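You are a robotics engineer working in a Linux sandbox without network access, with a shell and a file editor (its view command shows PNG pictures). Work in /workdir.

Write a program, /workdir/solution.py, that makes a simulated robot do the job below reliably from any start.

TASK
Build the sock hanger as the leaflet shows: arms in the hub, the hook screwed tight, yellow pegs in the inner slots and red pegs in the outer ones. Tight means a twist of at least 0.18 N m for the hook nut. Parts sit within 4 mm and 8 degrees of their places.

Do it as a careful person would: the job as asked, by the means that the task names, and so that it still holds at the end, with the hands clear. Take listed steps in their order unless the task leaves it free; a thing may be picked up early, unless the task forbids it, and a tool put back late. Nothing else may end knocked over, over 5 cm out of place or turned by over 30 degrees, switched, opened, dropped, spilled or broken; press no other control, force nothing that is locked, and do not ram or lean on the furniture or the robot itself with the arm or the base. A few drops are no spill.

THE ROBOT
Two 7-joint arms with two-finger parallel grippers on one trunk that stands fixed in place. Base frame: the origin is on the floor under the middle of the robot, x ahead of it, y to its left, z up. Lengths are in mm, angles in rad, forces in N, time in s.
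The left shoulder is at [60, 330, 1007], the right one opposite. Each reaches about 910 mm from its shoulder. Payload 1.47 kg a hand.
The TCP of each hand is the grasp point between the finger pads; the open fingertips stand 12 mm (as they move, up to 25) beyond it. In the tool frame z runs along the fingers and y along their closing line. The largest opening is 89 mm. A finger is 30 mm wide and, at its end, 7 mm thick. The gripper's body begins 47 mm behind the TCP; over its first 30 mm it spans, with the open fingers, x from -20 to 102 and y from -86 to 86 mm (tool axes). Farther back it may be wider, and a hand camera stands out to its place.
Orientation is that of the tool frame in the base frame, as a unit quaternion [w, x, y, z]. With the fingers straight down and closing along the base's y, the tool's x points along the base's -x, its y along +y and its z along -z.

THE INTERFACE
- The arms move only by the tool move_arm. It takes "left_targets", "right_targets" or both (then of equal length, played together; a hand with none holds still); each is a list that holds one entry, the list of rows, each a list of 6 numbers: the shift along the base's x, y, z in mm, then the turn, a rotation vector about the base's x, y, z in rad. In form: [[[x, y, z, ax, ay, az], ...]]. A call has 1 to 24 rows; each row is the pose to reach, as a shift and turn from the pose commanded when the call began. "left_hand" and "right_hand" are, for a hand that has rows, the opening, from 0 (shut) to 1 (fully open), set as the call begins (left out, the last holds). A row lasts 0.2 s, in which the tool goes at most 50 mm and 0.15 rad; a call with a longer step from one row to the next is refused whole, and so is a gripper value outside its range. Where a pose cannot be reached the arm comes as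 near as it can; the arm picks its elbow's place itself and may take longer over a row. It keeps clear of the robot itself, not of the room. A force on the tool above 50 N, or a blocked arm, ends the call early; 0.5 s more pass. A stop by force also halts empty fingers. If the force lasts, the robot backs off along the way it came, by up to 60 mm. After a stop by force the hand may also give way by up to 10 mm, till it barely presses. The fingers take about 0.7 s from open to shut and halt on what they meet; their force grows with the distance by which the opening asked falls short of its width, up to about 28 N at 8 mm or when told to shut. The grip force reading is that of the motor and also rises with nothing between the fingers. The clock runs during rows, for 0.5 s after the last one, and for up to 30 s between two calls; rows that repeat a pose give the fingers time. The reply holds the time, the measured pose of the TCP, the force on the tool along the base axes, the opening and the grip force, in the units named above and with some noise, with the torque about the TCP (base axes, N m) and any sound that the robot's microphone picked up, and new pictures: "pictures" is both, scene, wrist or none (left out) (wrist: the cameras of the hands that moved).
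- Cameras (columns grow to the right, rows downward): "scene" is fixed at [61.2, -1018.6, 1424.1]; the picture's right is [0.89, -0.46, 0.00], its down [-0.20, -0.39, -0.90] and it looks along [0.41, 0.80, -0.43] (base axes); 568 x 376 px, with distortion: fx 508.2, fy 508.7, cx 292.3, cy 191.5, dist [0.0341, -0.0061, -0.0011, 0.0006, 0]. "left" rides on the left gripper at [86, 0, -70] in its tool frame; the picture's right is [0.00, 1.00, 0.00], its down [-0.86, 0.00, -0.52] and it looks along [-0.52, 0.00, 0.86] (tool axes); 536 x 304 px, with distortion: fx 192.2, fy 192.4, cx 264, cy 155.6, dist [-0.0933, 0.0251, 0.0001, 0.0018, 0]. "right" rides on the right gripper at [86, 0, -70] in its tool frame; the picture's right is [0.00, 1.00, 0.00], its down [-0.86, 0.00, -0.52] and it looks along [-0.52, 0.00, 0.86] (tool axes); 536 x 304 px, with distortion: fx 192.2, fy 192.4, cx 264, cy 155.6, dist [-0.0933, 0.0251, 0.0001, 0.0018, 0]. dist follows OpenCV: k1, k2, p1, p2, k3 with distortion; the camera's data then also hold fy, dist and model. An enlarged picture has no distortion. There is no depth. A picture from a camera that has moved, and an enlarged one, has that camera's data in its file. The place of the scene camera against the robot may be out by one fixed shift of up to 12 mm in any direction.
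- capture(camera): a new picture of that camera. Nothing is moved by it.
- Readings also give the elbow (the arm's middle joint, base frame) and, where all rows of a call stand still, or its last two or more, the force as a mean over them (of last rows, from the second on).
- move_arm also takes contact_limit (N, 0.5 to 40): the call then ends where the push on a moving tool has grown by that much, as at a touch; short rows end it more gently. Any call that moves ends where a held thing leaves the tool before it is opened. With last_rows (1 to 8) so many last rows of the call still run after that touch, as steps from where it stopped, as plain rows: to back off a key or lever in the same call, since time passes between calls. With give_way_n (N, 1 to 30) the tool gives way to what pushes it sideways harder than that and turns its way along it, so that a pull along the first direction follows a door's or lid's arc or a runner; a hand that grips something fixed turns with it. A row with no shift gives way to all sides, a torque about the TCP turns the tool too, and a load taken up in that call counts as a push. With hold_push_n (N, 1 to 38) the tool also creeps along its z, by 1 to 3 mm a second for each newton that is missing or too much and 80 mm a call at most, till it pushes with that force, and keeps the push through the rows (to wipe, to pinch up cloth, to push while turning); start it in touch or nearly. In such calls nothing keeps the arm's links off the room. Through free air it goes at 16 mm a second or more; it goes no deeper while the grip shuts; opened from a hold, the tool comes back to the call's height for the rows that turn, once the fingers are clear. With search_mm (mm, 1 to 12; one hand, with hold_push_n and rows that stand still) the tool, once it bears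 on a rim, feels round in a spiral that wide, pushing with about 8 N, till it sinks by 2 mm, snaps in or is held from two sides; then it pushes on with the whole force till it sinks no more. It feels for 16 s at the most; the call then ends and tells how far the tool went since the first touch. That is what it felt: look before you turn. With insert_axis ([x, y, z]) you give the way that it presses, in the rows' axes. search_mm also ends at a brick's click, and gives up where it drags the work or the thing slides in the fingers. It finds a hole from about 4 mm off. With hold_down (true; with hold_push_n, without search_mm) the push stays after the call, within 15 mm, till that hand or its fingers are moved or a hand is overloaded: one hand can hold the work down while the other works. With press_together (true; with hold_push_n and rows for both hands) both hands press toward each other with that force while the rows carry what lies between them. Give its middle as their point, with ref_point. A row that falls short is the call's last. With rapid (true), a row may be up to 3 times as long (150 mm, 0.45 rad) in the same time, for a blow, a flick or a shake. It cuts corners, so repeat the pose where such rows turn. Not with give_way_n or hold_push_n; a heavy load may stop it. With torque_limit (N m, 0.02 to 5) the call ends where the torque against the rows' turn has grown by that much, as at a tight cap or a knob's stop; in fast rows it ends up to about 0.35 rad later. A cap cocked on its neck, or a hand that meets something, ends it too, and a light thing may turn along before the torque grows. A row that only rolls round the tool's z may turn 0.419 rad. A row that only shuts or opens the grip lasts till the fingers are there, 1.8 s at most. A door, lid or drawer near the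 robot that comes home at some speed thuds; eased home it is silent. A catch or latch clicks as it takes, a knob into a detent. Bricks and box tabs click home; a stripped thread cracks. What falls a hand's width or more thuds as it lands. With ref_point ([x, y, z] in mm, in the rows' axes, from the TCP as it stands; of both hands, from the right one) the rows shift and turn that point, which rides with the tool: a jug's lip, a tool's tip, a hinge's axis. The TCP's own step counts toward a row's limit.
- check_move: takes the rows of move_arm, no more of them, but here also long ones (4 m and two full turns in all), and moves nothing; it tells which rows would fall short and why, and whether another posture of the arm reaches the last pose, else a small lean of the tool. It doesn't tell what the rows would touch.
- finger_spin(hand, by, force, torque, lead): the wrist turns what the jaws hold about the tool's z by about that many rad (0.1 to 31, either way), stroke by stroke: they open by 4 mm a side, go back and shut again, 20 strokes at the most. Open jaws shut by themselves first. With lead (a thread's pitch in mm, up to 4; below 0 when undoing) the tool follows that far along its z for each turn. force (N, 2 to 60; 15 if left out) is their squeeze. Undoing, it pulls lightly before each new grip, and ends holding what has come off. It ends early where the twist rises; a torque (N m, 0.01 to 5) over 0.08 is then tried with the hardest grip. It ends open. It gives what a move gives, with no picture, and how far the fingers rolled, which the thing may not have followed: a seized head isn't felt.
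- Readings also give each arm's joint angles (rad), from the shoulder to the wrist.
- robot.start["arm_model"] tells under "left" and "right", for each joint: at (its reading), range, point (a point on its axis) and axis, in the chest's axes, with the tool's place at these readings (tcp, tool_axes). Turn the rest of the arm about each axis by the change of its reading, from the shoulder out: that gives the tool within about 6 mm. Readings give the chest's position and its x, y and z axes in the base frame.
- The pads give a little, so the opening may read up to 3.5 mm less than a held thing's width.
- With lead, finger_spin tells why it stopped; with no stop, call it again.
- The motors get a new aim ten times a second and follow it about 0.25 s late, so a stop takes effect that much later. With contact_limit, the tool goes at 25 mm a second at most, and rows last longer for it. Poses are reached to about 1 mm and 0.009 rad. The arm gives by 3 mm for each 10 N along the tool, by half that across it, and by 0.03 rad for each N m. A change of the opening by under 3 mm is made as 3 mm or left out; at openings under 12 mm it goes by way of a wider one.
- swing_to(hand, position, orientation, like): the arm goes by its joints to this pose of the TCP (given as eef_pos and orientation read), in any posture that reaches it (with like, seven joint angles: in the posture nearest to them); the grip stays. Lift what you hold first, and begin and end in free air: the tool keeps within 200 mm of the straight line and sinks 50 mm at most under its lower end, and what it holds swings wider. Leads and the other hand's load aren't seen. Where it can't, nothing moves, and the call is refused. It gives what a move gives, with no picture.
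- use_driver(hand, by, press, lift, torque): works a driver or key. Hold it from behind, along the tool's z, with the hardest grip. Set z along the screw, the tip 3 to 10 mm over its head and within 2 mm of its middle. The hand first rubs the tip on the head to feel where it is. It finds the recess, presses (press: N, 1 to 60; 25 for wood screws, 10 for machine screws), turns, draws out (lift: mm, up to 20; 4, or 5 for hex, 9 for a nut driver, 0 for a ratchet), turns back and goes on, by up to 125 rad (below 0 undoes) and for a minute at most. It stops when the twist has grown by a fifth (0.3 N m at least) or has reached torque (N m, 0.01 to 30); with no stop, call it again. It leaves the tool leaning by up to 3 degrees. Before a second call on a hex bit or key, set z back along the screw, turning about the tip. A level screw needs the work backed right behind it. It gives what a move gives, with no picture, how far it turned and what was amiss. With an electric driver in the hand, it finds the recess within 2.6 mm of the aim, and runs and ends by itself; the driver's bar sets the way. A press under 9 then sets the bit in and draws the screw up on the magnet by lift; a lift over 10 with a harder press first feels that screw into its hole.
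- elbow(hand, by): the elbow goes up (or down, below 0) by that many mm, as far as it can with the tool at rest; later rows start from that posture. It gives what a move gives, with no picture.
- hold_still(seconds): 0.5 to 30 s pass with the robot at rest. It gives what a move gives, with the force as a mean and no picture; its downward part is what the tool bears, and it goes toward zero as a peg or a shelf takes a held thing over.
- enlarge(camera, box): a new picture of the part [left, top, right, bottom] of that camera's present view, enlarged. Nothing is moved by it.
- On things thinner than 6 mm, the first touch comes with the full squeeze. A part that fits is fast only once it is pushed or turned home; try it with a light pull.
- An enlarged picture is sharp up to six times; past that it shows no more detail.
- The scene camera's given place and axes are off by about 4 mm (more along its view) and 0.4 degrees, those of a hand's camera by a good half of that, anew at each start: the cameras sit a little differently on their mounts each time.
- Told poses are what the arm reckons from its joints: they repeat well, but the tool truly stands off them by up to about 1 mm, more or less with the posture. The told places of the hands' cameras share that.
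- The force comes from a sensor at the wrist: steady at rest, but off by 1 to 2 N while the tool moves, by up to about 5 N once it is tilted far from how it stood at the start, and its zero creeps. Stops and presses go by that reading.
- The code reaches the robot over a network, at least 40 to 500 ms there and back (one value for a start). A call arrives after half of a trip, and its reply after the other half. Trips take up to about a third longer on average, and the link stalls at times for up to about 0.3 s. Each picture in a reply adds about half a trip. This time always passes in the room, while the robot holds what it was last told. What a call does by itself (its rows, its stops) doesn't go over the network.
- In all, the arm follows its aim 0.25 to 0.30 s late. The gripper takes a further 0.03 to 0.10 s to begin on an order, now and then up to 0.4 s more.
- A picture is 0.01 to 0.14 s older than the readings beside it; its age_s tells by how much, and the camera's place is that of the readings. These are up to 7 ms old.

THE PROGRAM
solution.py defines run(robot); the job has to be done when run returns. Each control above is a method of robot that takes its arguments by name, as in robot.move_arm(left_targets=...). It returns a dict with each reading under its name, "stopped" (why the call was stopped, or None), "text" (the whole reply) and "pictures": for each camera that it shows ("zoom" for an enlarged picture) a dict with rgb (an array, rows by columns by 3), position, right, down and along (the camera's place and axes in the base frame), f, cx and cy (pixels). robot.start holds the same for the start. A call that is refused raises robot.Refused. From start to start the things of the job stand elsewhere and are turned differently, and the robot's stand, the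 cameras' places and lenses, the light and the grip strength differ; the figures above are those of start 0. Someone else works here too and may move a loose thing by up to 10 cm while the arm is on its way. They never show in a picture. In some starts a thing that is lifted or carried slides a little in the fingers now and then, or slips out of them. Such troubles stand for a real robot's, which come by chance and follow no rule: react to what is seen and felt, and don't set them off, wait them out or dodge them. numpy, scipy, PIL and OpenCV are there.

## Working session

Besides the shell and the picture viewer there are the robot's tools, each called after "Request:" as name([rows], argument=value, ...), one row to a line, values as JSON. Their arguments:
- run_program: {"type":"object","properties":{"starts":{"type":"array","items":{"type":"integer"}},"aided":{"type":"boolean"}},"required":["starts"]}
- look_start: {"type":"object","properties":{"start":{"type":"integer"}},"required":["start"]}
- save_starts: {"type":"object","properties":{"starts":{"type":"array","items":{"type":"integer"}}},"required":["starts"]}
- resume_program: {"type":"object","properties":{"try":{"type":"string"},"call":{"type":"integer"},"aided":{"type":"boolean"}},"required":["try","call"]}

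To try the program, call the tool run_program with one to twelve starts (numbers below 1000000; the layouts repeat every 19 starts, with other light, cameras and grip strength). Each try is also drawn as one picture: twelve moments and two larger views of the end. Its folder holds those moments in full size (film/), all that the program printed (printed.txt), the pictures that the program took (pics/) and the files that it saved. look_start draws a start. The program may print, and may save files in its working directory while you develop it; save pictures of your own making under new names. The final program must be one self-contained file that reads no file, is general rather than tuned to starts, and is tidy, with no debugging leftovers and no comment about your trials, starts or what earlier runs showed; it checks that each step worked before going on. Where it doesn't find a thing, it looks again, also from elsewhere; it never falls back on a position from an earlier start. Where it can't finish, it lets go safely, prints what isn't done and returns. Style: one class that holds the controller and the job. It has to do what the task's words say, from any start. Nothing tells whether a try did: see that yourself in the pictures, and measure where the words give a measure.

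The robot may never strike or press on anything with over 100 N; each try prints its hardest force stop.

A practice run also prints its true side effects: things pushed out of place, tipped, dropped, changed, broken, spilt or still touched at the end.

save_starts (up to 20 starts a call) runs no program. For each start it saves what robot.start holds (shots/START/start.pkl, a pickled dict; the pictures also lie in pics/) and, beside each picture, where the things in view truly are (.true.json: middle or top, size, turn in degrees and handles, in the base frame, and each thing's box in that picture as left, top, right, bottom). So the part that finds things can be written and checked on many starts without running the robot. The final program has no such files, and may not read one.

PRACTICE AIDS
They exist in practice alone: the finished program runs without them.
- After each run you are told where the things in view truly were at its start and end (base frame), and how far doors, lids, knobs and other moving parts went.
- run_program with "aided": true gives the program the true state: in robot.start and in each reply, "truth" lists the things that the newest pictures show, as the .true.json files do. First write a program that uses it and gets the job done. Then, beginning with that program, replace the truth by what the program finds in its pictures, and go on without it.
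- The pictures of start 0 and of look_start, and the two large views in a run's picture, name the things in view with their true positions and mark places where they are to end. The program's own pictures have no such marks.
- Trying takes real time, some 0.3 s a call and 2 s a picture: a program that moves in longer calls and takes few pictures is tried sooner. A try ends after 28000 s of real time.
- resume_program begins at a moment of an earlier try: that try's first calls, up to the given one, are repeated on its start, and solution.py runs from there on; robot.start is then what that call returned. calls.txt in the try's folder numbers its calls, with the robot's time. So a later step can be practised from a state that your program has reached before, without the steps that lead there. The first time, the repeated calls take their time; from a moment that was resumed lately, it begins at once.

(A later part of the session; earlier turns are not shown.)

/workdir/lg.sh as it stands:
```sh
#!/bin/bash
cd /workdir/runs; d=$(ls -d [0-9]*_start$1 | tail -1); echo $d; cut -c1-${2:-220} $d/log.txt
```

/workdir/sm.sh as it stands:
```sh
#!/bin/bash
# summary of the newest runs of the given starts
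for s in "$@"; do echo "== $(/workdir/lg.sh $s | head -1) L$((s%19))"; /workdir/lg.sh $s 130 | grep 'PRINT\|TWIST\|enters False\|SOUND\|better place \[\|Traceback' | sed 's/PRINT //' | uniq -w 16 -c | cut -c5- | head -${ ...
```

```bash
cd /workdir; cat dev/p4_job.py | head -400
```

```text
    def views_of(self, hand, point, radius, angles, count):
        """Up to count views of a point from the (yaw, lean, reach) angles that the arm can take."""
        outwards, views = heading(point - hand.points[0]), []
        self.park(self.hands[OTHER[hand.name]])
        for yaw, lean, reach in angles:
            goal = self.viewpoint(hand, point, upright(outwards + yaw, lean), reach)
            if len(views) < count and self.travel(hand, goal, optional=True):
                views.append(self.look(hand, point[None], radius))
        if not views:
            raise Setback(f"the {hand.name} hand finds no place to look from")
        return views

    def nearer_hand(self, point):
        return min(self.hands.values(), key=lambda hand: norm(point - hand.points[0]) + 400 * bool(hand.load))

    def spot(self, thing, views, guesses, reach, spread, pivot=None, tries=3):
        """Fits a thing to views in which all other things may hide parts of it."""
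        for view in views:
            view.blinds = view.grippers + self.obstacles(thing)
        return locate(views, thing.shape, thing.kind.colour, guesses, reach, spread, pivot, tries)

    def identify(self, part, views):
        """The best fit of a loose part near its noted pose or, where that fits poorly, in any attitude."""
        def turned(pose, turns):
            return [pose @ about(part.shape.centre, rotation) for rotation in turns]

        def alike(pose):
            return [guess for flip in part.kind.flips for guess in turned(pose @ flip, WOBBLES)]

        spread = (10, 10, 8, 0.2, 0.2, 0.2)
        found = self.spot(part, views, alike(part.pose), 30, spread, tries=24)
        if found.score < 0.7:
            for view in views:
                view.blinds = view.grippers + self.obstacles(part, *self.racks())
            tumbled = locate(views, part.shape, part.kind.colour, turned(part.pose, TUMBLES), 30, spread, tries=50)
            for _ in range(3):
                nearby = turned(tumbled.pose, [LEVEL] + JIGGLES) + alike(tumbled.pose)
                tumbled = ranked([tumbled, locate(views, part.shape, part.kind.colour, nearby, 8, spread, tries=24)])[0]
            found = tumbled if tumbled.score > found.score * min(1, found.count / 80) else found
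        return ranked([found, self.spot(part, views, alike(found.pose), 4, spread, tries=12)])[0]

    def inspect(self, part):
        """Looks closely at a loose part from two sides, notes its pose or forgets it, and tells whether it is there."""
        centre = apply(part.pose, part.shape.centre)
        angles = [(0.8, -0.15, 190), (-0.8, -0.15, 190), (0, 0.7, 210), (1.6, -0.1, 190), (-1.6, -0.1, 190),
                  (0.7, 0.7, 230), (-0.7, 0.7, 230), (0, 0.3, 260), (0, 0.75, 280), (0, 0.8, 350)]
        angles = np.add(angles, (wrap(0.27 * (part.setbacks + len(self.misses)), 0.9), 0, 0))
        views = self.views_of(self.nearer_hand(centre), centre, part.shape.radius + 20, angles, 2)
        found = self.identify(part, views)
        standing = stands(part.shape, found.pose)
        share = max(coloured(view, part.shape, found.pose, part.kind.colour) for view in views)
        there = found.score > (FOUND if standing else part.kind.sure) and share > 0.2
        if there:
            part.pose = found.pose
        else:
            self.misses.append((part.kind, centre))
            self.forget([part])
        if not (there and standing):
            self.forget([part.rack])
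        part.rack = None
        return there

    def check_load(self, hand):
        """Measures how the part lies in the fingers, and tells whether it has stayed as it was."""
        part = hand.load
        if self.opening(hand) < 2:
            raise Setback(f"the {part.kind.name} has slipped out of the fingers")
        view = self.look(hand, apply(hand.aim @ part.grip, part.shape.corners), 10)
        pivot = view.tool @ shift(z=18)
        before = view.tool @ part.grip
        found = self.spot(part, [view], [before], 3, (1.5, 0.4, 1.5, 0.01, 0.02, 0.01), pivot)
        if found.score < 0.62:
            slips = [pivot @ shift(z=z) @ turn(y=pitch) @ inv(pivot) @ before
                     for z in (-3, 0, 3, 6) for pitch in np.arange(-0.6, 0.61, 0.06)]
            slid = self.spot(part, [view], slips, 12, (3, 0.6, 3, 0.02, 0.1, 0.02), pivot, 6)
            found = slid if slid.score > found.score + 0.06 else found
        if part.kind is ARMS:    # from some sides an arm looks much the same upside down
            flipped = self.spot(part, [view], [found.pose @ UPSIDE_DOWN], 3, (1.5, 0.6, 1.5, 0.02, 0.03, 0.02), pivot)
            found = flipped if flipped.score > found.score + 0.05 else found
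        if found.score < 0.3:
            self.put_down(hand)
            raise Setback(f"the {part.kind.name} was not seen in the fingers")
        part.pose, part.grip = found.pose, inv(view.tool) @ found.pose
        return strayed(part.shape, before, found.pose) < 4

    # ------------------------------------------------------------ the hanger and the table

    def mounted(self):
        return [socket.part for socket in self.sockets if socket.part]

    def loose(self, kind):
        return [thing for thing in self.things if thing.kind is kind and not among(thing, self.mounted())]

    def empty(self, kind):
        return [socket for socket in self.sockets if socket.kind is kind and not socket.part]

    def missing(self, kind):
        return COUNTS[kind.name] - sum(thing.kind is kind for thing in self.things)

    def forget(self, parts):
        self.things = [thing for thing in self.things if not among(thing, parts)]

    def note_hanger(self, pose):
        """Notes a new place of the hub on the table, and with it of all that is mounted on it."""
        pose = shift(*pose[:2, 3], self.table + HUB_HEIGHT) @ turn(z=heading(pose[:3, 0]))
        for part in self.mounted():
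            part.pose = pose @ inv(self.hub.pose) @ part.pose
        self.hub.pose = pose

    def level_arms(self):
        """Notes the arms as the nut holds them: level in their seats, each turned within its play."""
        for socket in self.sockets[:len(SEATS)]:
            seat = self.hub.pose @ socket.place
            socket.part.pose = seat @ about((8, 0, 0), turn(z=heading((inv(seat) @ socket.part.pose)[:3, 0])))

    def find_hanger(self, views, far=False):
        """Fits the hub with its arms to views, near its noted place or also far from it. Tells whether it is found."""
        members = [self.hub] + [part for part in self.mounted() if part.kind is ARMS]
        body = joined([(inv(self.hub.pose) @ thing.pose, thing.shape) for thing in members])
        for view in views:
            view.blinds = view.grippers + self.obstacles(*members)
        offsets, steps, reach = ((0, -80, 80), 11, 45) if far else ((0,), 4, 12)
        guesses = [shift(x, y) @ self.hub.pose @ turn(z=0.07 * k)
                   for x, y in product(offsets, repeat=2) for k in sorted(range(-steps, steps + 1), key=abs)]
        found = locate(views, body, None, guesses, reach, (4, 4, 0.7, 0.002, 0.002, 0.06))
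        if found.score > FOUND:
            self.note_hanger(found.pose)
        return found.score > FOUND

    def view_hanger(self, count=1):
        """Views of the whole hanger from above, if it stands about where it is thought to; else none."""
        centre = apply(self.hub.pose, (0, 0, -20))
        angles = [(0.6, 0, 330), (-0.6, 0, 330), (0, 0.3, 330), (0, 0.7, 340), (0.6, 0.7, 340), (0, 0.85, 400)]
        views = self.views_of(self.nearer_hand(centre), centre, 135, angles, count)
        return views if self.find_hanger(views) or (self.find_hanger(views, True) and self.find_hanger(views)) else []

    def audit(self, views):
        """Corrects the notes on arms and pegs where views of the hanger plainly show a socket filled or empty."""
        for socket in self.sockets:
            kind, pose = socket.kind, socket.holder.pose @ socket.place
            if kind is HOOK or (kind is ARMS and self.stud.part):
                continue
            near = [part for part in self.loose(kind) if not self.holder(part) and part.pose[2, 3] > pose[2, 3] - 20
                    and norm((part.pose - pose)[:2, 3]) < 30]
            part = socket.part or (near + [new_part(kind, pose)])[0]
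            found = self.spot(part, views, [pose], 2, (1, 1, 4 if kind is ARMS else 2, 0.02, 0.03, 0.05), pose, 1)
            share = max(coloured(view, kind.shape, found.pose, kind.colour) for view in views)
            if found.score > FOUND and share > 0.3:
                if socket.part is None or not self.sits(found.pose, socket):
                    self.things += [] if among(part, self.things) else [part]
                    part.pose, socket.part = found.pose, part if self.sits(found.pose, socket) else None
            elif socket.part and found.score < 0.7 * FOUND and share < 0.3:
                socket.part = None
                self.forget([part])

    def calibrate(self, hand):
        """Views of the hub from many sides give the camera's true place on the hand, and the table's height."""
        angles = [(0, 0.27, 230), (1.5, -0.15, 190), (1.5, 0.6, 190), (0, -0.2, 170), (-1.5, 0.6, 190),
                  (-1.5, -0.15, 190), (0, 0.7, 190), (0.8, 0.7, 240), (-0.8, 0.7, 240), (0, 0.9, 280)]
        views = self.views_of(hand, apply(self.hub.pose, (0, 0, -25)), 68, angles, 6)
        second = self.hands[OTHER[hand.name]].calibrated
        first = self.spot(self.hub, views[:1], [self.hub.pose], 20, (8, 8, 2, 0.005, 0.005, 0.1))
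        spread = (1, 1, 0.5, 0.002, 0.002, 0.01) if second else (5, 5, 3, 0.002, 0.002, 0.1)
        found = fit(HUB, self.hub.pose if second else first.pose, views, (18, 14, 10, 7, 5, 3, 2, 2), spread,
                    trim=(2, 2, 2, 0.005, 0.005, 0.005))
        if found.score < 0.6:
            raise Setback("the hub is not where it was seen")
        hand.trim, hand.calibrated = inv(views[0].told) @ views[0].camera, True
        if not second:
            self.table = found.pose[2, 3] - HUB_HEIGHT
            self.note_hanger(found.pose)

    def scan(self):
        """Enlarged views of the table strip by strip, from other places each time; notes wide views on the way."""
        aside, lean = ((0, 0.27), (55, 0.45), (-55, 0.1))[self.scans % 3]
        self.scans += 1
        close, self.wide_views = [], []
        for hand, strips in ((self.right, (-410, -270, -130)), (self.left, (0, 150, 300, 450, 600))):
            self.park(self.hands[OTHER[hand.name]])
            for y in np.add(strips, aside):
                height, yaw = self.table + 20, np.copysign(PI / 2, y - hand.points[0, 1])
                if self.travel(hand, self.viewpoint(hand, (530, y, height), upright(yaw, lean), 480), optional=True):
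                    close.append(self.look(hand, box(200, 860, y - 170, y + 170, height, height), 0))
                    if -200 < y < 370:
                        self.wide_views.append(self.look(hand))
        return close

    def survey(self):
        """Looks over the whole table for the leaflet, the hanger and the parts that are still to be mounted."""
        views = self.scan()
        leaflet = find_leaflet(self.wide_views, self.table)
        if leaflet.score > 0.5:
            self.leaflet.pose = leaflet.pose
        if self.leaflet.pose is None:
            raise Setback("the leaflet is not found")
        if self.hub.pose is None or not self.view_hanger():
            for view in views:
                view.blinds = view.grippers + [(self.leaflet.pose, LEAFLET)]
            for lead in search(views, HUB, HUBS.colour, HUBS.rests, self.table)[:4]:
                before = lead.pose if self.hub.pose is None else self.hub.pose
                self.note_hanger(min((lead.pose @ quarter for quarter in spun([LEVEL], 90)),
                                     key=lambda pose: apart(pose, before)[1]))
                if self.view_hanger():
                    break
            else:
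                raise Setback("the hub is not found")
        for hand in self.hands.values():
            if not hand.calibrated:
                self.calibrate(hand)
        held = [hand.load for hand in self.hands.values()]
        kinds = [kind for kind in (ARMS, YELLOW, RED, HOOK) if self.missing(kind)]
        self.forget([part for kind in kinds for part in self.loose(kind) if not among(part, held)])
        for view in views:
            view.camera = view.told @ view.hand.trim
            view.blinds = view.grippers + [(thing.pose, thing.shape) for thing in [self.leaflet, self.hub] + self.mounted()]
        for kind in kinds:
            self.note_parts(kind, views)

    def racks(self):
        return [thing for thing in self.things if thing.shape is RACK]

    def strays(self, kind, views):
        """Where the views show something in a kind's colour that is not noted."""
        known = [(thing.pose, thing.shape) for thing in self.things if thing.kind is kind or thing is self.leaflet]
        return [] if kind is HOOK else blobs(views, kind.colour, known, self.table)

    def note_parts(self, kind, views):
        """Notes the likeliest sightings as the missing parts of a kind. What else is seen at first is doubted later."""
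        def merit(lead):
            doubts = sum(other is kind and norm(lead.centre - centre) < 35 for other, centre in self.misses)
            doubts += gap(apply(lead.pose, kind.shape.skin), self.obstacles(*self.racks())) < -2.5
            return lead.score * 0.6 ** doubts * (1.3 if stands(kind.shape, lead.pose) else 1)

        leads = search(views, kind.shape, kind.colour, kind.rests + kind.falls * (self.scans > 1), self.table)
        if self.scans > 1:
            leads += [Record(pose=shift(*centre) @ turn(x=PI / 2) @ shift(*-kind.shape.centre), centre=centre, score=0.25)
                      for centre in self.strays(kind, views)]
        while leads and self.missing(kind) > 0:
            part = new_part(kind, leads.pop(np.argmax([merit(lead) for lead in leads])).pose)
            self.things.append(part)
            if stands(kind.shape, part.pose) and all(apart(rack.pose, part.pose)[0] > 20 for rack in self.racks()):
                part.rack = Record(kind=None, shape=RACK, pose=part.pose)
                self.things.append(part.rack)
        if self.scans == 1:
            self.misses += [(kind, centre) for centre in self.strays(kind, views)]

    def let_fall(self, part):
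        """Notes a part that has slipped from the fingers on the first thing below it."""
        obstacles = self.obstacles(part)
        while apply(part.pose, part.shape.corners)[:, 2].min() > self.table + BOARD and room(part.pose, part.shape, obstacles) > 0:
            part.pose = shift(z=-4) @ part.pose

    # ------------------------------------------------------------ planning

    def stations(self, hand, part, pose, grasps, socket=None):
        """The grasps by which the arm reaches the part at a pose, backs off from it and lifts it."""
        grasps = [grasp for grasp in grasps if (pose @ grasp.pose)[2, 2] < -0.6]
        tools = np.reshape([pose @ grasp.pose for grasp in grasps], (-1, 4, 4))
        postures, strains = self.postures(hand, np.stack([tools, tools @ BACK, shift(z=part.kind.lift) @ tools], 1))
        return [Record(hand=hand, grasp=grasp, pose=pose, tool=tool, postures=q, socket=socket, crowding=None,
                       pivot=None, cost=strain.sum() + 3 * (1 + tool[2, 2]) + grasp.cost * (1 if socket else 0.2))
                for grasp, tool, q, strain in zip(grasps, tools, postures.reshape(-1, 3, 7), strains.reshape(-1, 3))
                if strain.sum() < np.inf and np.ptp(q, axis=0).max() < 1]

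    def crowding(self, station, part):
        """A cost for how little room a station leaves; picks the opening that leaves the most."""
        if station.crowding is None:
            obstacles, tool = self.obstacles(part), station.tool
            floor = np.clip(apply(station.pose, part.shape.corners)[:, 2].min(), self.table, self.table + BOARD)
            choices = []
            for slack in (20, 13, 8, 4.5):
                gripper = gripper_shape(round(station.grasp.width + slack))
                heights = apply(tool, gripper.skin)[:, 2] - floor
                over_floor = np.where(gripper.skin[:, 2] > -20, 3 * heights + 3, heights - 15).min()
                choices.append((min(room(tool, gripper, obstacles), over_floor, slack / 2), slack))
            least, slack = max(choices)
            station.opening = station.grasp.width + slack
            gripper = gripper_shape(round(station.opening))
            for step in (tool @ BACK, shift(z=part.kind.lift / 2) @ tool, shift(z=part.kind.lift) @ tool):
                least = min(least, room(step, gripper, obstacles))
            least = min([least] + [self.arm_gap(self.stance(station.hand, q), obstacles) - 10 for q in station.postures])
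            station.crowding = max(0, 8 - least) ** 2 / 8 if least > 0.8 else np.inf
        return station.crowding

    def direct(self, part, starts, ends):
        """The cheapest pair of stations that have the same hand and grasp, or None."""
        def bound(pair):
            return pair[0].cost + pair[1].cost

        pairs = [(a, b) for a, b in product(starts, ends) if a.hand is b.hand and a.grasp is b.grasp]
        return cheapest(sorted(pairs, key=bound), bound, lambda pair: sum(self.crowding(end, part) for end in pair))

    def meeting(self, part, giver, taker):
        """Where in the air the part can pass from one hand's grasp to the other's, or None."""
        a, b = giver.grasp.pose, taker.grasp.pose
        shapes = [gripper_shape(round(side.grasp.width + 20)) for side in (giver, taker)]
        passes = [(a, b), (a @ shift(z=-25), b), (a, b @ shift(z=-25)), (a @ BACK, b), (a, b @ BACK)]
        if a[:3, 2] @ b[:3, 2] > 0.5 or any(room(p, shapes[0], [(q, shapes[1])]) < 9 for p, q in passes):
            return None
        across = unit(a[:3, 2] - b[:3, 2])
        down = a[:3, 2] + b[:3, 2] - 0.01 * (a[:3, 0] + a[:3, 1])
        down = unit(down - across * (down @ across))
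        local = frame((a[:3, 3] + b[:3, 3]) / 2, across, np.cross(down, across), down)
        options = list(product((-150, 0, 150), (170, 260), (0, 0.5, -0.5), (0, 0.6, -0.6, 1.2, -1.2)))
        poses = np.array([shift(self.hub.pose[0, 3], y, self.table + z) @ upright(yaw - giver.hand.side * PI / 2)
                          @ turn(x=roll) for y, z, yaw, roll in options]) @ inv(local)
        costs, sides = np.abs(options) @ (0.001, 0.004, 0.4, 0.4), []
        for side in (giver, taker):
            tools = poses @ side.grasp.pose
            postures, strains = self.postures(side.hand, np.stack([tools, tools @ BACK], 1))
            sides.append(postures.reshape(-1, 2, 7))
            costs += strains.reshape(-1, 2).sum(1) + np.where(np.ptp(sides[-1], axis=1).max(1) < 1, 0, np.inf)
        obstacles = self.obstacles(part)
        for k in np.argsort(costs)[:min(40, np.isfinite(costs).sum())]:
            stances = [[self.stance(side.hand, q, side.grasp.width + 20) for q in postures[k]]
                       for side, postures in zip((giver, taker), sides)]
            if (room(poses[k], part.shape, obstacles) > 22
                    and all(self.mutual_gap(p, q) > 22 for p, q in product(*stances))
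                    and all(self.free_room(stance, obstacles) > 22 for stance in stances[0] + stances[1])):
                return Record(pose=poses[k], hand=taker.hand, grasp=taker.grasp, opening=taker.grasp.width + 20,
                              pivot=poses[k] @ shift(*part.shape.centre), cost=costs[k])
        return None

    def plan(self, part):
        """The cheapest way of a part into an empty socket: a first station, any hand-overs and a last station."""
        kind, holder = part.kind, self.holder(part)
        grasps = {name: kind.grasps for name in HANDS}
        if holder:
            held = Record(pose=inv(part.grip), width=self.opening(holder), cost=0.0)
            starts = [Record(hand=holder, grasp=held, cost=0.0, crowding=0.0)]
            grasps[holder.name] = kind.grasps + [held]
        else:
            starts = [s for hand in self.hands.values() for s in self.stations(hand, part, part.pose, kind.grasps)]
        ends = [end for hand, socket, twist in product(self.hands.values(), self.empty(kind), kind.symmetry)
                for end in self.stations(hand, part, socket.holder.pose @ socket.place @ twist, grasps[hand.name], socket)]
        direct = self.direct(part, starts, ends)
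        if direct:
            return direct
        starts, ends = self.roomy(part, starts), self.roomy(part, ends)
        pairs = sorted(product(starts, ends), key=lambda pair: sum(end.cost + end.crowding for end in pair))
        for start, end in pairs:
            meeting = start.hand is not end.hand and self.meeting(part, start, end)
            if meeting:
                return start, meeting, end
        for start, end in [pair for pair in pairs if pair[0].hand is pair[1].hand][:12]:
            for grasp in sorted(kind.grasps, key=lambda grasp: grasp.cost):
                middle = Record(hand=self.hands[OTHER[start.hand.name]], grasp=grasp)
                first = self.meeting(part, start, middle)
                second = first and self.meeting(part, middle, end)
                if second:
                    return start, first, second, end
        return None

    def roomy(self, part, stations):
        """Of the stations with room enough, the cheapest for each hand and grasp."""
        chosen = {}
        for station in sorted(stations, key=lambda station: station.cost):
            key = station.hand.name, id(station.grasp)
            if key not in chosen and self.crowding(station, part) < np.inf:
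                chosen[key] = station
        return list(chosen.values())

    def holder(self, part):
        return next((hand for hand in self.hands.values() if hand.load is part), None)

    def awkwardness(self, places):
        """For each place of the hub: how far the arms would have to stretch, and how near other things would be."""
        def stretch(points):
            reach = np.array([norm(points - hand.points[0, :2], axis=-1) for hand in self.hands.values()])
            return (np.maximum(reach - 650, 0) / 60) ** 2 + (np.maximum(300 - reach, 0) / 40) ** 2

        cost = 6 * stretch(places).min(0)
        for kind, radius in ((ARMS, 60), (YELLOW, ARM_SEAT + SLOTS["yellow"]), (RED, ARM_SEAT + SLOTS["red"])):
            parts = np.reshape([apply(part.pose, part.shape.centre)[:2] for part in self.loose(kind)], (-1, 2))
            orders = np.array(list(permutations(range(4), len(parts))), int)
            for yaw in (0, PI / 6, PI / 3):
                slots = np.array([apply(turn(z=yaw + k * PI / 2), radius * X)[:2] for k in range(4)])
                both = stretch(parts)[:, None, :, None] + stretch(places[:, None] + slots)[:, :, None]
                cost += both.min(0)[:, np.arange(len(parts)), orders].sum(2).min(1) / 3
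        for kind, wanted in zip(STEPS, (140, 190, 190, 190)):
            for part in self.loose(kind):
                cost += (np.maximum(wanted - norm(places - apply(part.pose, part.shape.centre)[:2], axis=1), 0) / 25) ** 2
        ahead = -apply(inv(self.leaflet.pose), np.c_[places, np.zeros(len(places))])[:, 0]
        return cost + (np.maximum(150 - ahead, 0) / 25) ** 2

    def better_places(self):
        """Poses to which the hub can slide over bare table and where the work is easier, the best first."""
        here = self.hub.pose[:2, 3]
        places = here + np.array(list(product(range(-240, 241, 15), repeat=2)))
        gains = self.awkwardness(here[None]) - self.awkwardness(places) - norm(places - here, axis=1) / 150
        rim = np.vstack([circle(r, 0, 24)[:, :2] for r in (35, 68)])
        for place in places[np.argsort(-gains)[:(gains > 1.0).sum()]]:
            path = np.linspace(here, place, int(norm(place - here) / 25) + 2)[1:]
            points = (path[:, None] + np.where(norm(rim, axis=1) > 50, 0.85, 1)[:, None] * rim).reshape(-1, 2)
            points = np.vstack([points, place + rim])
            points = np.c_[points, np.full(len(points), self.table)][norm(points - here, axis=1) > 72]
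            wood = np.nan_to_num(bare_table(self.wide_views, points[None])[:, 0]).max(0)
            if (wood < 0.5).sum() <= 1:
                yield shift(*(place - here)) @ self.hub.pose
```

```bash
cd /workdir; cat dev/p4_job.py | tail -n +401
```

```text
    def sweeps_free(self, goal):
        """Whether the hanger stays clear of the other things on its way to a pose."""
        members, way = [self.hub] + self.mounted(), between(self.hub.pose, goal)
        skin = np.vstack([apply(inv(self.hub.pose) @ thing.pose, thing.shape.skin) for thing in members])
        gaps = [gap(apply(advance(self.hub.pose, share * way), skin), self.obstacles(*members))
                for share in np.linspace(0, 1, 15)]
        return min(gaps) > min(gaps[0], 6) - 1

    def way_out(self, part):
        """A pose of the hanger, turned or slid, at which there is a way for a part that has none now, or None."""
        here = self.hub.pose
        places = [here] + list(islice(self.better_places(), 0, 20, 4))
        for place, yaw in product(places, (0, 0.4, -0.4, 0.8)):
            goal = place @ turn(z=yaw)
            if self.sweeps_free(goal):
                self.note_hanger(goal)
                steps = self.plan(part)
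                self.note_hanger(here)
                if steps and steps[0].crowding < 2:
                    return goal
        return None

    # ------------------------------------------------------------ handling

    def seize(self, part, station):
        """Brings the open hand before the part, looks, closes in and grips. False where the part lies otherwise."""
        hand, grasp = station.hand, station.grasp
        sure = FOUND if station.pivot is None else 0.6 * FOUND
        self.grip(hand, station.opening)
        self.travel(hand, part.pose @ grasp.pose @ BACK)
        view = self.look(hand, apply(part.pose, part.shape.corners), 12)
        found = self.spot(part, [view], [part.pose], 8, (3, 3, 1, 0.02, 0.02, 0.04), station.pivot)
        if found.score < sure:
            grasp.cost += 0.5
            raise Setback(f"the {part.kind.name} is no longer where it was")
        stray, part.pose = strayed(part.shape, part.pose, found.pose), found.pose
        if stray > 6:
            return False
        goal = part.pose @ grasp.pose
        if self.move(hand, goal @ shift(z=-35), contact_limit=6, rest=0):
            self.move(hand, goal, step=3, contact_limit=5)
        if apart(hand.aim, goal)[0] < 4 and abs(self.grip(hand, 0) - grasp.width) < 3.5:
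            view = self.look(hand, apply(part.pose, part.shape.corners), 8)
            found = self.spot(part, [view], [part.pose], 3, (1.5, 1.5, 1.5, 0.04, 0.02, 0.04), view.tool @ shift(z=18))
            if found.score > sure:
                hand.load, part.pose, part.grip = part, found.pose, inv(view.tool) @ found.pose
                return True
        self.release(hand, station.opening)
        grasp.cost += 1.0
        raise Setback(f"the fingers did not close well on the {part.kind.name}")

    def release(self, hand, opening):
        hand.load = None
        self.grip(hand, opening)
        self.move(hand, hand.aim @ BACK, contact_limit=10, rest=0)

    def take(self, part, station):
        hand, part.origin = station.hand, apply(part.pose, part.shape.centre)
        self.park(self.hands[OTHER[hand.name]])
        if self.seize(part, station):
            if not self.move(hand, shift(z=part.kind.lift) @ hand.aim, contact_limit=12):
                self.release(hand, station.opening)
                raise Setback(f"the {part.kind.name} did not come along")
            self.check_load(hand)

    def put_down(self, hand):
        """Sets the held part down, gently, where it was taken from."""
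        part = hand.load
        lowest = apply(part.pose, part.shape.corners)[:, 2].min()
        over = np.r_[(part.origin - apply(part.pose, part.shape.centre))[:2], self.table + 90 - lowest]
        for goal in (shift(*over) @ hand.aim, shift(*part.origin[:2], self.table + 170) @ upright(0)):
            if self.travel(hand, goal, optional=True):
                break
        self.move(hand, shift(z=self.table - hand.aim[2, 3]) @ hand.aim, step=4, contact_limit=4)
        self.release(hand, self.opening(hand) + 12)

    def hand_over(self, part, meeting):
        giver = self.holder(part)
        self.park(meeting.hand)
        self.travel(giver, meeting.pose @ inv(part.grip))
        if not self.check_load(giver):
            return
        grip, giver.load = part.grip, None
        try:
            self.seize(part, meeting)
        finally:
            if not meeting.hand.load:
                part.grip, giver.load = grip, part
        if meeting.hand.load:
            self.release(giver, self.opening(giver) + 20)
            self.park(giver)
            self.check_load(meeting.hand)

    def lower(self, hand, pose, height, **options):
        """Brings the held part straight to a height over a pose."""
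        return self.move(hand, shift(z=height) @ pose @ inv(hand.load.grip), **options)

    def sight(self, hand, socket):
        """Looks at the hanger from where the hand is; gives the view if the hanger was found, else None."""
        view = self.look(hand, apply(socket.holder.pose, socket.holder.shape.corners), 15)
        if not self.find_hanger([view]):
            return None
        if socket.holder is not self.hub:
            self.level_arms()
            arm = socket.holder
            found = self.spot(arm, [view], [arm.pose], 3, (0.5, 0.5, 0.5, 0.004, 0.005, 0.02), arm.pose, 0)
            arm.pose = found.pose if found.score > FOUND else arm.pose
        return view

    def enters(self, hand, pose):
        """Lowers the held part to its pose in the hanger, feeling for a miss. Tells whether it went in."""
        kind = hand.load.kind
        self.lower(hand, pose, kind.entry + 4, contact_limit=5, rest=2)
        zero = self.force(hand)[2]
        if kind is HOOK:
            self.lower(hand, pose, -3, step=1.5, contact_limit=5, rest=2)
            self.move(hand, shift(z=4) @ self.pose(hand), step=2, rest=2)
            caught = self.force(hand)[2] < zero - 1.2
            self.move(hand, shift(z=-3.5) @ hand.aim, step=2)
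            return caught
        if not self.lower(hand, pose, kind.entry - 7, step=2, contact_limit=4, rest=2) or self.force(hand)[2] > zero + 1.2:
            return False
        self.lower(hand, pose, -0.5, step=3, contact_limit=3)
        if kind is not ARMS:    # a peg drops the last bit, so that no finger bears on the arm as it opens
            self.move(hand, shift(z=2) @ hand.aim, step=2)
        return (hand.load.pose - pose)[2, 3] < 0.2 * kind.entry

    def insert(self, part, station):
        hand, kind, socket = station.hand, part.kind, station.socket
        twist = inv(socket.holder.pose @ socket.place) @ station.pose
        self.park(self.hands[OTHER[hand.name]])
        self.travel(hand, shift(z=kind.lift) @ station.pose @ inv(part.grip))
        if not self.check_load(hand):
            return
        for aside in (0, 0, 1.5, -1.5, 3, -3):
            self.lower(hand, socket.holder.pose @ socket.place @ twist, kind.entry + 14, contact_limit=5)
            if not self.check_load(hand):
                return
            if not self.sight(hand, socket):
                break
            pose = socket.holder.pose @ socket.place @ twist
            if self.enters(hand, shift(*aside * hand.aim[:3, 0]) @ pose) and self.sight(hand, socket):
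                if apart(pose, socket.holder.pose @ socket.place @ twist)[0] < 5:
                    self.release(hand, station.opening)
                    return self.confirm(hand, part, socket, twist)
            if not self.move(hand, shift(z=(pose - part.pose)[2, 3] + kind.entry + 14) @ hand.aim, contact_limit=10):
                break
        self.move(hand, shift(z=40) @ hand.aim, contact_limit=10)
        raise Setback(f"the {kind.name} did not go into its place")

    def confirm(self, hand, part, socket, twist):
        """Looks whether the part that was let go sits in the socket, and notes it as mounted if so."""
        view = self.sight(hand, socket)
        part.pose = socket.holder.pose @ socket.place @ twist
        view = view and self.look(hand, apply(part.pose, part.shape.corners), 15)
        found = view and self.spot(part, [view], [part.pose], 4, (1, 1, 1.5, 0.03, 0.03, 0.05))
        if found and found.score > 0.8 * FOUND:
            part.pose = found.pose
            if self.note_mounted(part):
                return
        raise Setback(f"the {part.kind.name} is not seen in its place")

    @staticmethod
    def sits(pose, socket):
        """Whether a part at a pose is in the socket."""
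        local = inv(socket.holder.pose @ socket.place) @ pose
        square = socket.kind is HOOK or min(apart(twist, local)[1] for twist in socket.kind.symmetry) < 0.15
        return norm(local[:2, 3]) < 3.5 and abs(local[2, 3]) < 4 and local[2, 2] > 0.99 and square

    def note_mounted(self, part):
        """Notes the part as mounted if it lies at the place of an empty socket, and tells whether it does."""
        for socket in self.empty(part.kind):
            if self.sits(part.pose, socket):
                socket.part = part
                return True
        return False

    # ------------------------------------------------------------ the job

    def move_hanger(self, goal):
        """Takes the hanger by its top and carries it, just off the table, to a pose; None leaves it where it is."""
        if goal is None or not self.view_hanger():
            return
        handle, grasps = (self.stud.part, HOOK.grasps[:2]) if self.stud.part else (self.hub, HUBS.grasps)
        before, offset = self.hub.pose, inv(self.hub.pose) @ handle.pose
        starts, ends = ([station for hand in self.hands.values() for station in self.stations(hand, handle, pose, grasps)]
                        for pose in (handle.pose, goal @ offset))
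        route = self.direct(handle, starts, ends)
        if not route:
            return
        hand = route[0].hand
        self.park(self.hands[OTHER[hand.name]])
        try:
            if self.seize(handle, route[0]):
                height = hand.aim[2, 3]
                if self.move(hand, shift(z=HUBS.lift) @ hand.aim, step=2):
                    way = between(handle.pose, goal @ offset) * (1, 1, 0, 0, 0, 1)
                    self.move(hand, advance(handle.pose, way) @ inv(handle.grip), spin=0.06, contact_limit=6)
                self.move(hand, shift(z=height - hand.aim[2, 3]) @ hand.aim, step=2, contact_limit=4)
                self.release(hand, route[0].opening)
        finally:
            after, self.hub.pose, handle.pose = handle.pose @ inv(offset), before, before @ offset
            self.note_hanger(after)
        if not self.view_hanger():
            raise Setback("the hub is not where it was put")

    def next_part(self, kind):
        """The part in a hand, else a loose one seen from near just now: first those that would be hardest later."""
        def turn_of(part):
            centre = apply(part.pose, part.shape.centre)
            from_hub = norm(centre - self.hub.pose[:3, 3])
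            on_hanger = centre[2] > self.table + 65 and from_hub < 140
            return not on_hanger, part.setbacks, from_hub if kind is ARMS else -norm(centre - self.left.points[0])

        parts = sorted(self.loose(kind), key=turn_of)
        part = next((part for part in parts if self.holder(part)), None)
        if part is None and not (parts and self.inspect(parts[0])):
            raise Setback(f"the {kind.name} has to be looked for")
        return part or parts[0]

    def mount(self, kind):
        """Brings one part of a kind to its place."""
        part = self.next_part(kind)
        if not self.holder(part) and self.note_mounted(part):
            return
        part.setbacks += 1
        if self.holder(part) and part.setbacks % 3 == 0:
            self.put_down(self.holder(part))
            raise Setback(f"the {kind.name} has to be taken afresh")
        for _ in range(10):
            steps, holder = self.plan(part), self.holder(part)
            if not steps:
                if holder:
                    self.put_down(holder)
                else:
                    self.move_hanger(self.way_out(part))
                raise Setback(f"there is no way to bring the {kind.name} to its place")
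            if not holder:
                self.take(part, steps[0])
            elif len(steps) > 2:
                self.hand_over(part, steps[1])
            else:
                self.insert(part, steps[1])
            if among(part, self.mounted()):
                return
        raise Setback(f"the {kind.name} does not keep still")

    def view_nut(self):
        """Finds the hanger, then how high on its stud and how turned the nut is."""
        nut, views = self.stud.part, self.view_hanger(2)
        axis = shift(*self.hub.pose[:3, 3])
        guesses = spun([shift(z=z) for z in (3, 7)], 12)
        found = views and self.spot(nut, views, [axis @ guess for guess in guesses], 2, (1, 1, 3, 0.005, 0.005, 0.2), axis, 8)
        if not found or found.score < 0.7 * FOUND:
            raise Setback("the hook nut is not seen on the hub")
        nut.pose = axis @ shift(z=found.pose[2, 3] - axis[2, 3]) @ turn(z=heading(found.pose[:3, 0]))
        return (nut.pose - axis)[2, 3]

    def prove_twist(self, hand, zero, idle):
        """Pushes the hub down ever harder and turns on by small steps; gives the twist that the nut bears at rest."""
        for push in np.linspace(PUSH, PUSH + 12, 8):
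            self.press(hand, push, zero)
            self.follow(hand, np.r_[0, 0, 0, 0, 0, -0.02], rest=2)
            if self.twist(hand) - idle > TIGHT:
                break
        return self.twist(hand) - idle

    def tighten(self):
        """Turns the hook by half turns. For the last ones the hand pushes the hub onto the table, which holds it."""
        height, nut = self.view_nut(), self.stud.part
        axis, hand = self.hub.pose[:3, 3], self.nearer_hand(self.hub.pose[:3, 3])
        last = heading(axis - hand.points[0]) - PI / 2
        stroke = 0.4 + (heading(nut.pose[:3, 0]) - last - 0.4) % PI

        def at_hook(above=0.0):
            return shift(*axis) @ shift(z=height + HOOK.grasps[0].pose[2, 3] + above) @ upright(last + stroke)

        self.grip(hand, 66)
        self.travel(hand, at_hook(65))
        if not self.sight(hand, self.stud):
            raise Setback("the hanger is no longer where it was")
        axis, twist = self.hub.pose[:3, 3], 0.0
        for _ in range(14):
            if not self.move(hand, at_hook(), step=4, contact_limit=5, rest=2):
                break
            zero, idle = self.force(hand), self.twist(hand)
            if abs(self.grip(hand, 0) - 8) > 3:
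                break
            firm = height < CLAMPED + 1.6
            self.press(hand, PUSH if firm else 6, zero)
            lead = min(PITCH * stroke / (2 * PI), max(height - CLAMPED, 0))
            turned = self.follow(hand, np.r_[0, 0, -lead, 0, 0, -stroke], spin=0.05 if firm else 0.2, torque_limit=TIGHT)
            seated = not turned or self.twist(hand) - idle > TIGHT / 2
            twist = self.prove_twist(hand, zero, idle) if seated else 0.0
            self.press(hand, 0, zero)
            self.grip(hand, 66)
            hand.aim, height, stroke = self.pose(hand), height - lead, PI
            if seated:
                break
            self.follow(hand, np.r_[0, 0, 0, 0, 0, stroke], spin=0.3, rest=0)
        self.release(hand, 66)
        if twist > TIGHT:
            self.level_arms()
        if self.view_nut() > CLAMPED + 2 or twist < TIGHT:
            raise Setback("the hook nut is not tight yet")
        self.tight = True
        self.sockets += [Record(kind=kind, holder=seat.part, place=shift(SLOTS[kind.colour], 0, PEG_HEAD), part=None)
                         for seat in self.sockets[:len(SEATS)] for kind in (YELLOW, RED)]

    def review(self):
        """Looks at the hanger from two sides, to see that all that was mounted is still in its place."""
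        views, count = self.view_hanger(2), len(self.mounted())
        if not views:
            raise Setback("the hanger is no longer where it was")
        self.audit(views)
        if len(self.mounted()) < count:
            raise Setback("a part is not seen in its place")
        self.reviewed = count

    def next_step(self):
        if self.empty(ARMS):
            if not self.mounted() and not any(hand.load for hand in self.hands.values()):
                self.move_hanger(next(self.better_places(), None))
            self.mount(ARMS)
        elif self.reviewed < len(SEATS):
            self.review()
        elif self.empty(HOOK):
            self.mount(HOOK)
        elif not self.tight:
            self.tighten()
        elif self.empty(YELLOW) or self.empty(RED):
            self.mount(YELLOW if self.empty(YELLOW) else RED)
        else:
            self.review()

    def take_stock(self):
        """Makes sure of what the hands hold and where the hanger is; surveys the table if anything is missing."""
        fallen = []
        for hand in self.hands.values():
            if hand.load and self.grip(hand, 0) < 2:
                fallen.append(hand.load)
                hand.load = None
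                self.let_fall(fallen[-1])
        views = self.hub.pose is not None and self.view_hanger(2 if self.mounted() else 1)
        if views:
            self.audit(views)
        for part in fallen:
            if not among(part, self.mounted()):
                self.inspect(part)
        if not views or any(map(self.missing, STEPS)) or not all(hand.calibrated for hand in self.hands.values()):
            self.survey()

    def build(self):
        for attempt in range(30):
            try:
                self.take_stock()
                while self.reviewed < PARTS:
                    self.next_step()
                break
            except (Setback, self.robot.Refused) as setback:
                print(f"Setback {attempt + 1}: {setback}")
        for hand in self.hands.values():
            try:
                if hand.load:
                    self.put_down(hand)
                self.park(hand)
            except (Setback, self.robot.Refused) as setback:
                print(f"Clearing away: {setback}")
        print(self.report())

    def report(self):
        if self.reviewed == PARTS:
            return "The sock hanger is built."
        names = [part.kind.name for part in self.mounted()]
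        undone = [f"{count - names.count(name)} x {name} not mounted"
                  for name, count in COUNTS.items() if names.count(name) < count]
        return "Not done: " + ", ".join(undone + ["hook nut not tight"] * (not self.tight) or ["the last check"])
```

```bash
cd /workdir; N=40 ./sm.sh 33; ls runs/024_start33 | head -5; ls runs/024_start33 | grep -v '^[vo][0-9]' | tr '\n' ' '; grep -n -i 'stop' runs/024_start33/log.txt | cut -c1-200 | grep -v 'contact' | head -40
```

```text
== 024_start33 L14
  1 INJECTED DROP arm way [535.79 298.55 908.19] [113.97   4.35  -0.34]
  1 Setback 1: the arm has slipped out of the fingers
  1 Setback 2: the left hand has no free way
  1 Setback 3: the arm has to be looked for
  1 better place [477.16 192.62 844.4 ] [34.21  0.    0.  ] [14.1]
  1 Setback 4: there is no way to bring the arm to its place
  1 Setback 5: the arm has to be looked for
  1 Setback 6: there is no way to bring the arm to its place
  1 Setback 7: there is no way to bring the arm to its place
  1 Setback 8: the left hand was stopped on its way: stopped (left hand): the force on the tool passed its limit at 298 N (the r
  1 Setback 9: the left hand was stopped on its way: stopped (left hand): the force on the tool passed its limit at 190 N (the r
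  1 Setback 10: the left hand was stopped on its way: stopped (left hand): the force on the tool passed its limit at 96 N (the r
  1 Setback 11: the left hand was stopped on its way: stopped (left hand): the force on the tool passed its limit at 189 N (the 
  1 Setback 12: the left hand was stopped on its way: stopped (left hand): the force on the tool passed its limit at 191 N (the 
  1 Setback 13: the left hand was stopped on its way: stopped (left hand): the force on the tool passed its limit at 126 N (the 
  1 Setback 14: the left hand was stopped on its way: stopped (left hand): the force on the tool passed its limit at 103 N (the 
  1 Setback 15: the left hand was stopped on its way: stopped (left hand): the force on the tool passed its limit at 242 N (the 
  1 Setback 16: the left hand was stopped on its way: stopped (left hand): the force on the tool passed its limit at 97 N (the r
  1 Setback 17: the left hand was stopped on its way: stopped (left hand): the force on the tool passed its limit at 114 N (the 
  1 Setback 18: the left hand was stopped on its way: stopped (left hand): the force on the tool passed its limit at 188 N (the 
  1 Setback 19: the left hand was stopped on its way: stopped (left hand): the force on the tool passed its limit at 107 N (the 
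  1 Setback 20: the left hand was stopped on its way: stopped (left hand): the force on the tool passed its limit at 95 N (the r
  1 Setback 21: the left hand was stopped on its way: stopped (left hand): the force on the tool passed its limit at 108 N (the 
  1 Setback 22: the left hand was stopped on its way: stopped (left hand): the force on the tool passed its limit at 103 N (the 
  1 Setback 23: the left hand was stopped on its way: stopped (left hand): the force on the tool passed its limit at 97 N (the r
  1 Setback 24: the left hand was stopped on its way: stopped (left hand): the force on the tool passed its limit at 85 N (the r
  1 Setback 25: the left hand was stopped on its way: stopped (left hand): the force on the tool passed its limit at 180 N (the 
  1 Setback 26: the left hand was stopped on its way: stopped (left hand): the force on the tool passed its limit at 100 N (the 
  1 Setback 27: the left hand was stopped on its way: stopped (left hand): the force on the tool passed its limit at 124 N (the 
  1 Setback 28: the left hand was stopped on its way: stopped (left hand): the force on the tool passed its limit at 134 N (the 
  1 Setback 29: the left hand was stopped on its way: stopped (left hand): the force on the tool passed its limit at 93 N (the r
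  1 Setback 30: the left hand was stopped on its way: stopped (left hand): the force on the tool passed its limit at 131 N (the 
  1 Not done: 1 x arm not mounted, 1 x hook nut not mounted, 4 x yellow peg not mounted, 4 x red peg not mounted, hook nut not t
calls.txt
film
film.png
log.txt
o013.jpg
calls.txt film film.png log.txt pics printed.txt solution.py state_102.pkl state_125.pkl state_173.pkl state_190.pkl state_201.pkl state_218.pkl state_249.pkl state_255.pkl state_292.pkl state_317.pkl state_323.pkl state_329.pkl state_370.pkl state_376.pkl state_382.pkl state_388.pkl state_394.pkl state_395.pkl state_401.pkl state_402.pkl state_408.pkl state_409.pkl state_415.pkl state_416.pkl state_422.pkl state_423.pkl state_429.pkl state_430.pkl state_436.pkl state_437.pkl state_443.pkl state_444.pkl state_450.pkl state_451.pkl state_457.pkl state_458.pkl state_464.pkl state_465.pkl state_471.pkl state_472.pkl state_478.pkl state_479.pkl state_485.pkl state_486.pkl state_492.pkl state_493.pkl state_499.pkl state_500.pkl state_506.pkl state_507.pkl state_513.pkl state_514.pkl state_520.pkl state_521.pkl state_527.pkl state_528.pkl state_534.pkl state_535.pkl state_541.pkl state_542.pkl state_548.pkl state_68.pkl 33:    stop 114 stopped in row 13 (left hand): the force on the tool changed by as much as was asked; the commanded 
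100:    stop 244 stopped in row 6 (left hand): the force on the tool changed by as much as was asked; the commanded p
220:    stop 395 stopped (left hand): the force on the tool passed its limit at 298 N (the readings are from after th
221:PRINT Setback 8: the left hand was stopped on its way: stopped (left hand): the force on the tool passed its limit at 298 N (the readings are from after the stop); the commanded pose is now the me
229:    stop 402 stopped (left hand): the force on the tool passed its limit at 190 N (the readings are from after th
230:PRINT Setback 9: the left hand was stopped on its way: stopped (left hand): the force on the tool passed its limit at 190 N (the readings are from after the stop); the commanded pose is now the me
238:    stop 409 stopped (left hand): the force on the tool passed its limit at 96 N (the readings are from after the
239:PRINT Setback 10: the left hand was stopped on its way: stopped (left hand): the force on the tool passed its limit at 96 N (the readings are from after the stop); the commanded pose is now the me
247:    stop 416 stopped (left hand): the force on the tool passed its limit at 189 N (the readings are from after th
248:PRINT Setback 11: the left hand was stopped on its way: stopped (left hand): the force on the tool passed its limit at 189 N (the readings are from after the stop); the commanded pose is now the m
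256:    stop 423 stopped (left hand): the force on the tool passed its limit at 191 N (the readings are from after th
257:PRINT Setback 12: the left hand was stopped on its way: stopped (left hand): the force on the tool passed its limit at 191 N (the readings are from after the stop); the commanded pose is now the m
265:    stop 430 stopped (left hand): the force on the tool passed its limit at 126 N (the readings are from after th
266:PRINT Setback 13: the left hand was stopped on its way: stopped (left hand): the force on the tool passed its limit at 126 N (the readings are from after the stop); the commanded pose is now the m
274:    stop 437 stopped (left hand): the force on the tool passed its limit at 103 N (the readings are from after th
275:PRINT Setback 14: the left hand was stopped on its way: stopped (left hand): the force on the tool passed its limit at 103 N (the readings are from after the stop); the commanded pose is now the m
283:    stop 444 stopped (left hand): the force on the tool passed its limit at 242 N (the readings are from after th
284:PRINT Setback 15: the left hand was stopped on its way: stopped (left hand): the force on the tool passed its limit at 242 N (the readings are from after the stop); the commanded pose is now the m
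292:    stop 451 stopped (left hand): the force on the tool passed its limit at 97 N (the readings are from after the
293:PRINT Setback 16: the left hand was stopped on its way: stopped (left hand): the force on the tool passed its limit at 97 N (the readings are from after the stop); the commanded pose is now the me
301:    stop 458 stopped (left hand): the force on the tool passed its limit at 114 N (the readings are from after th
302:PRINT Setback 17: the left hand was stopped on its way: stopped (left hand): the force on the tool passed its limit at 114 N (the readings are from after the stop); the commanded pose is now the m
310:    stop 465 stopped (left hand): the force on the tool passed its limit at 188 N (the readings are from after th
311:PRINT Setback 18: the left hand was stopped on its way: stopped (left hand): the force on the tool passed its limit at 188 N (the readings are from after the stop); the commanded pose is now the m
319:    stop 472 stopped (left hand): the force on the tool passed its limit at 107 N (the readings are from after th
320:PRINT Setback 19: the left hand was stopped on its way: stopped (left hand): the force on the tool passed its limit at 107 N (the readings are from after the stop); the commanded pose is now the m
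328:    stop 479 stopped (left hand): the force on the tool passed its limit at 95 N (the readings are from after the
329:PRINT Setback 20: the left hand was stopped on its way: stopped (left hand): the force on the tool passed its limit at 95 N (the readings are from after the stop); the commanded pose is now the me
337:    stop 486 stopped (left hand): the force on the tool passed its limit at 108 N (the readings are from after th
338:PRINT Setback 21: the left hand was stopped on its way: stopped (left hand): the force on the tool passed its limit at 108 N (the readings are from after the stop); the commanded pose is now the m
346:    stop 493 stopped (left hand): the force on the tool passed its limit at 103 N (the readings are from after th
347:PRINT Setback 22: the left hand was stopped on its way: stopped (left hand): the force on the tool passed its limit at 103 N (the readings are from after the stop); the commanded pose is now the m
355:    stop 500 stopped (left hand): the force on the tool passed its limit at 97 N (the readings are from after the
356:PRINT Setback 23: the left hand was stopped on its way: stopped (left hand): the force on the tool passed its limit at 97 N (the readings are from after the stop); the commanded pose is now the me
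364:    stop 507 stopped (left hand): the force on the tool passed its limit at 85 N (the readings are from after the
365:PRINT Setback 24: the left hand was stopped on its way: stopped (left hand): the force on the tool passed its limit at 85 N (the readings are from after the stop); the commanded pose is now the me
373:    stop 514 stopped (left hand): the force on the tool passed its limit at 180 N (the readings are from after th
374:PRINT Setback 25: the left hand was stopped on its way: stopped (left hand): the force on the tool passed its limit at 180 N (the readings are from after the stop); the commanded pose is now the m
382:    stop 521 stopped (left hand): the force on the tool passed its limit at 100 N (the readings are from after th
383:PRINT Setback 26: the left hand was stopped on its way: stopped (left hand): the force on the tool passed its limit at 100 N (the readings are from after the stop); the commanded pose is now the m
```

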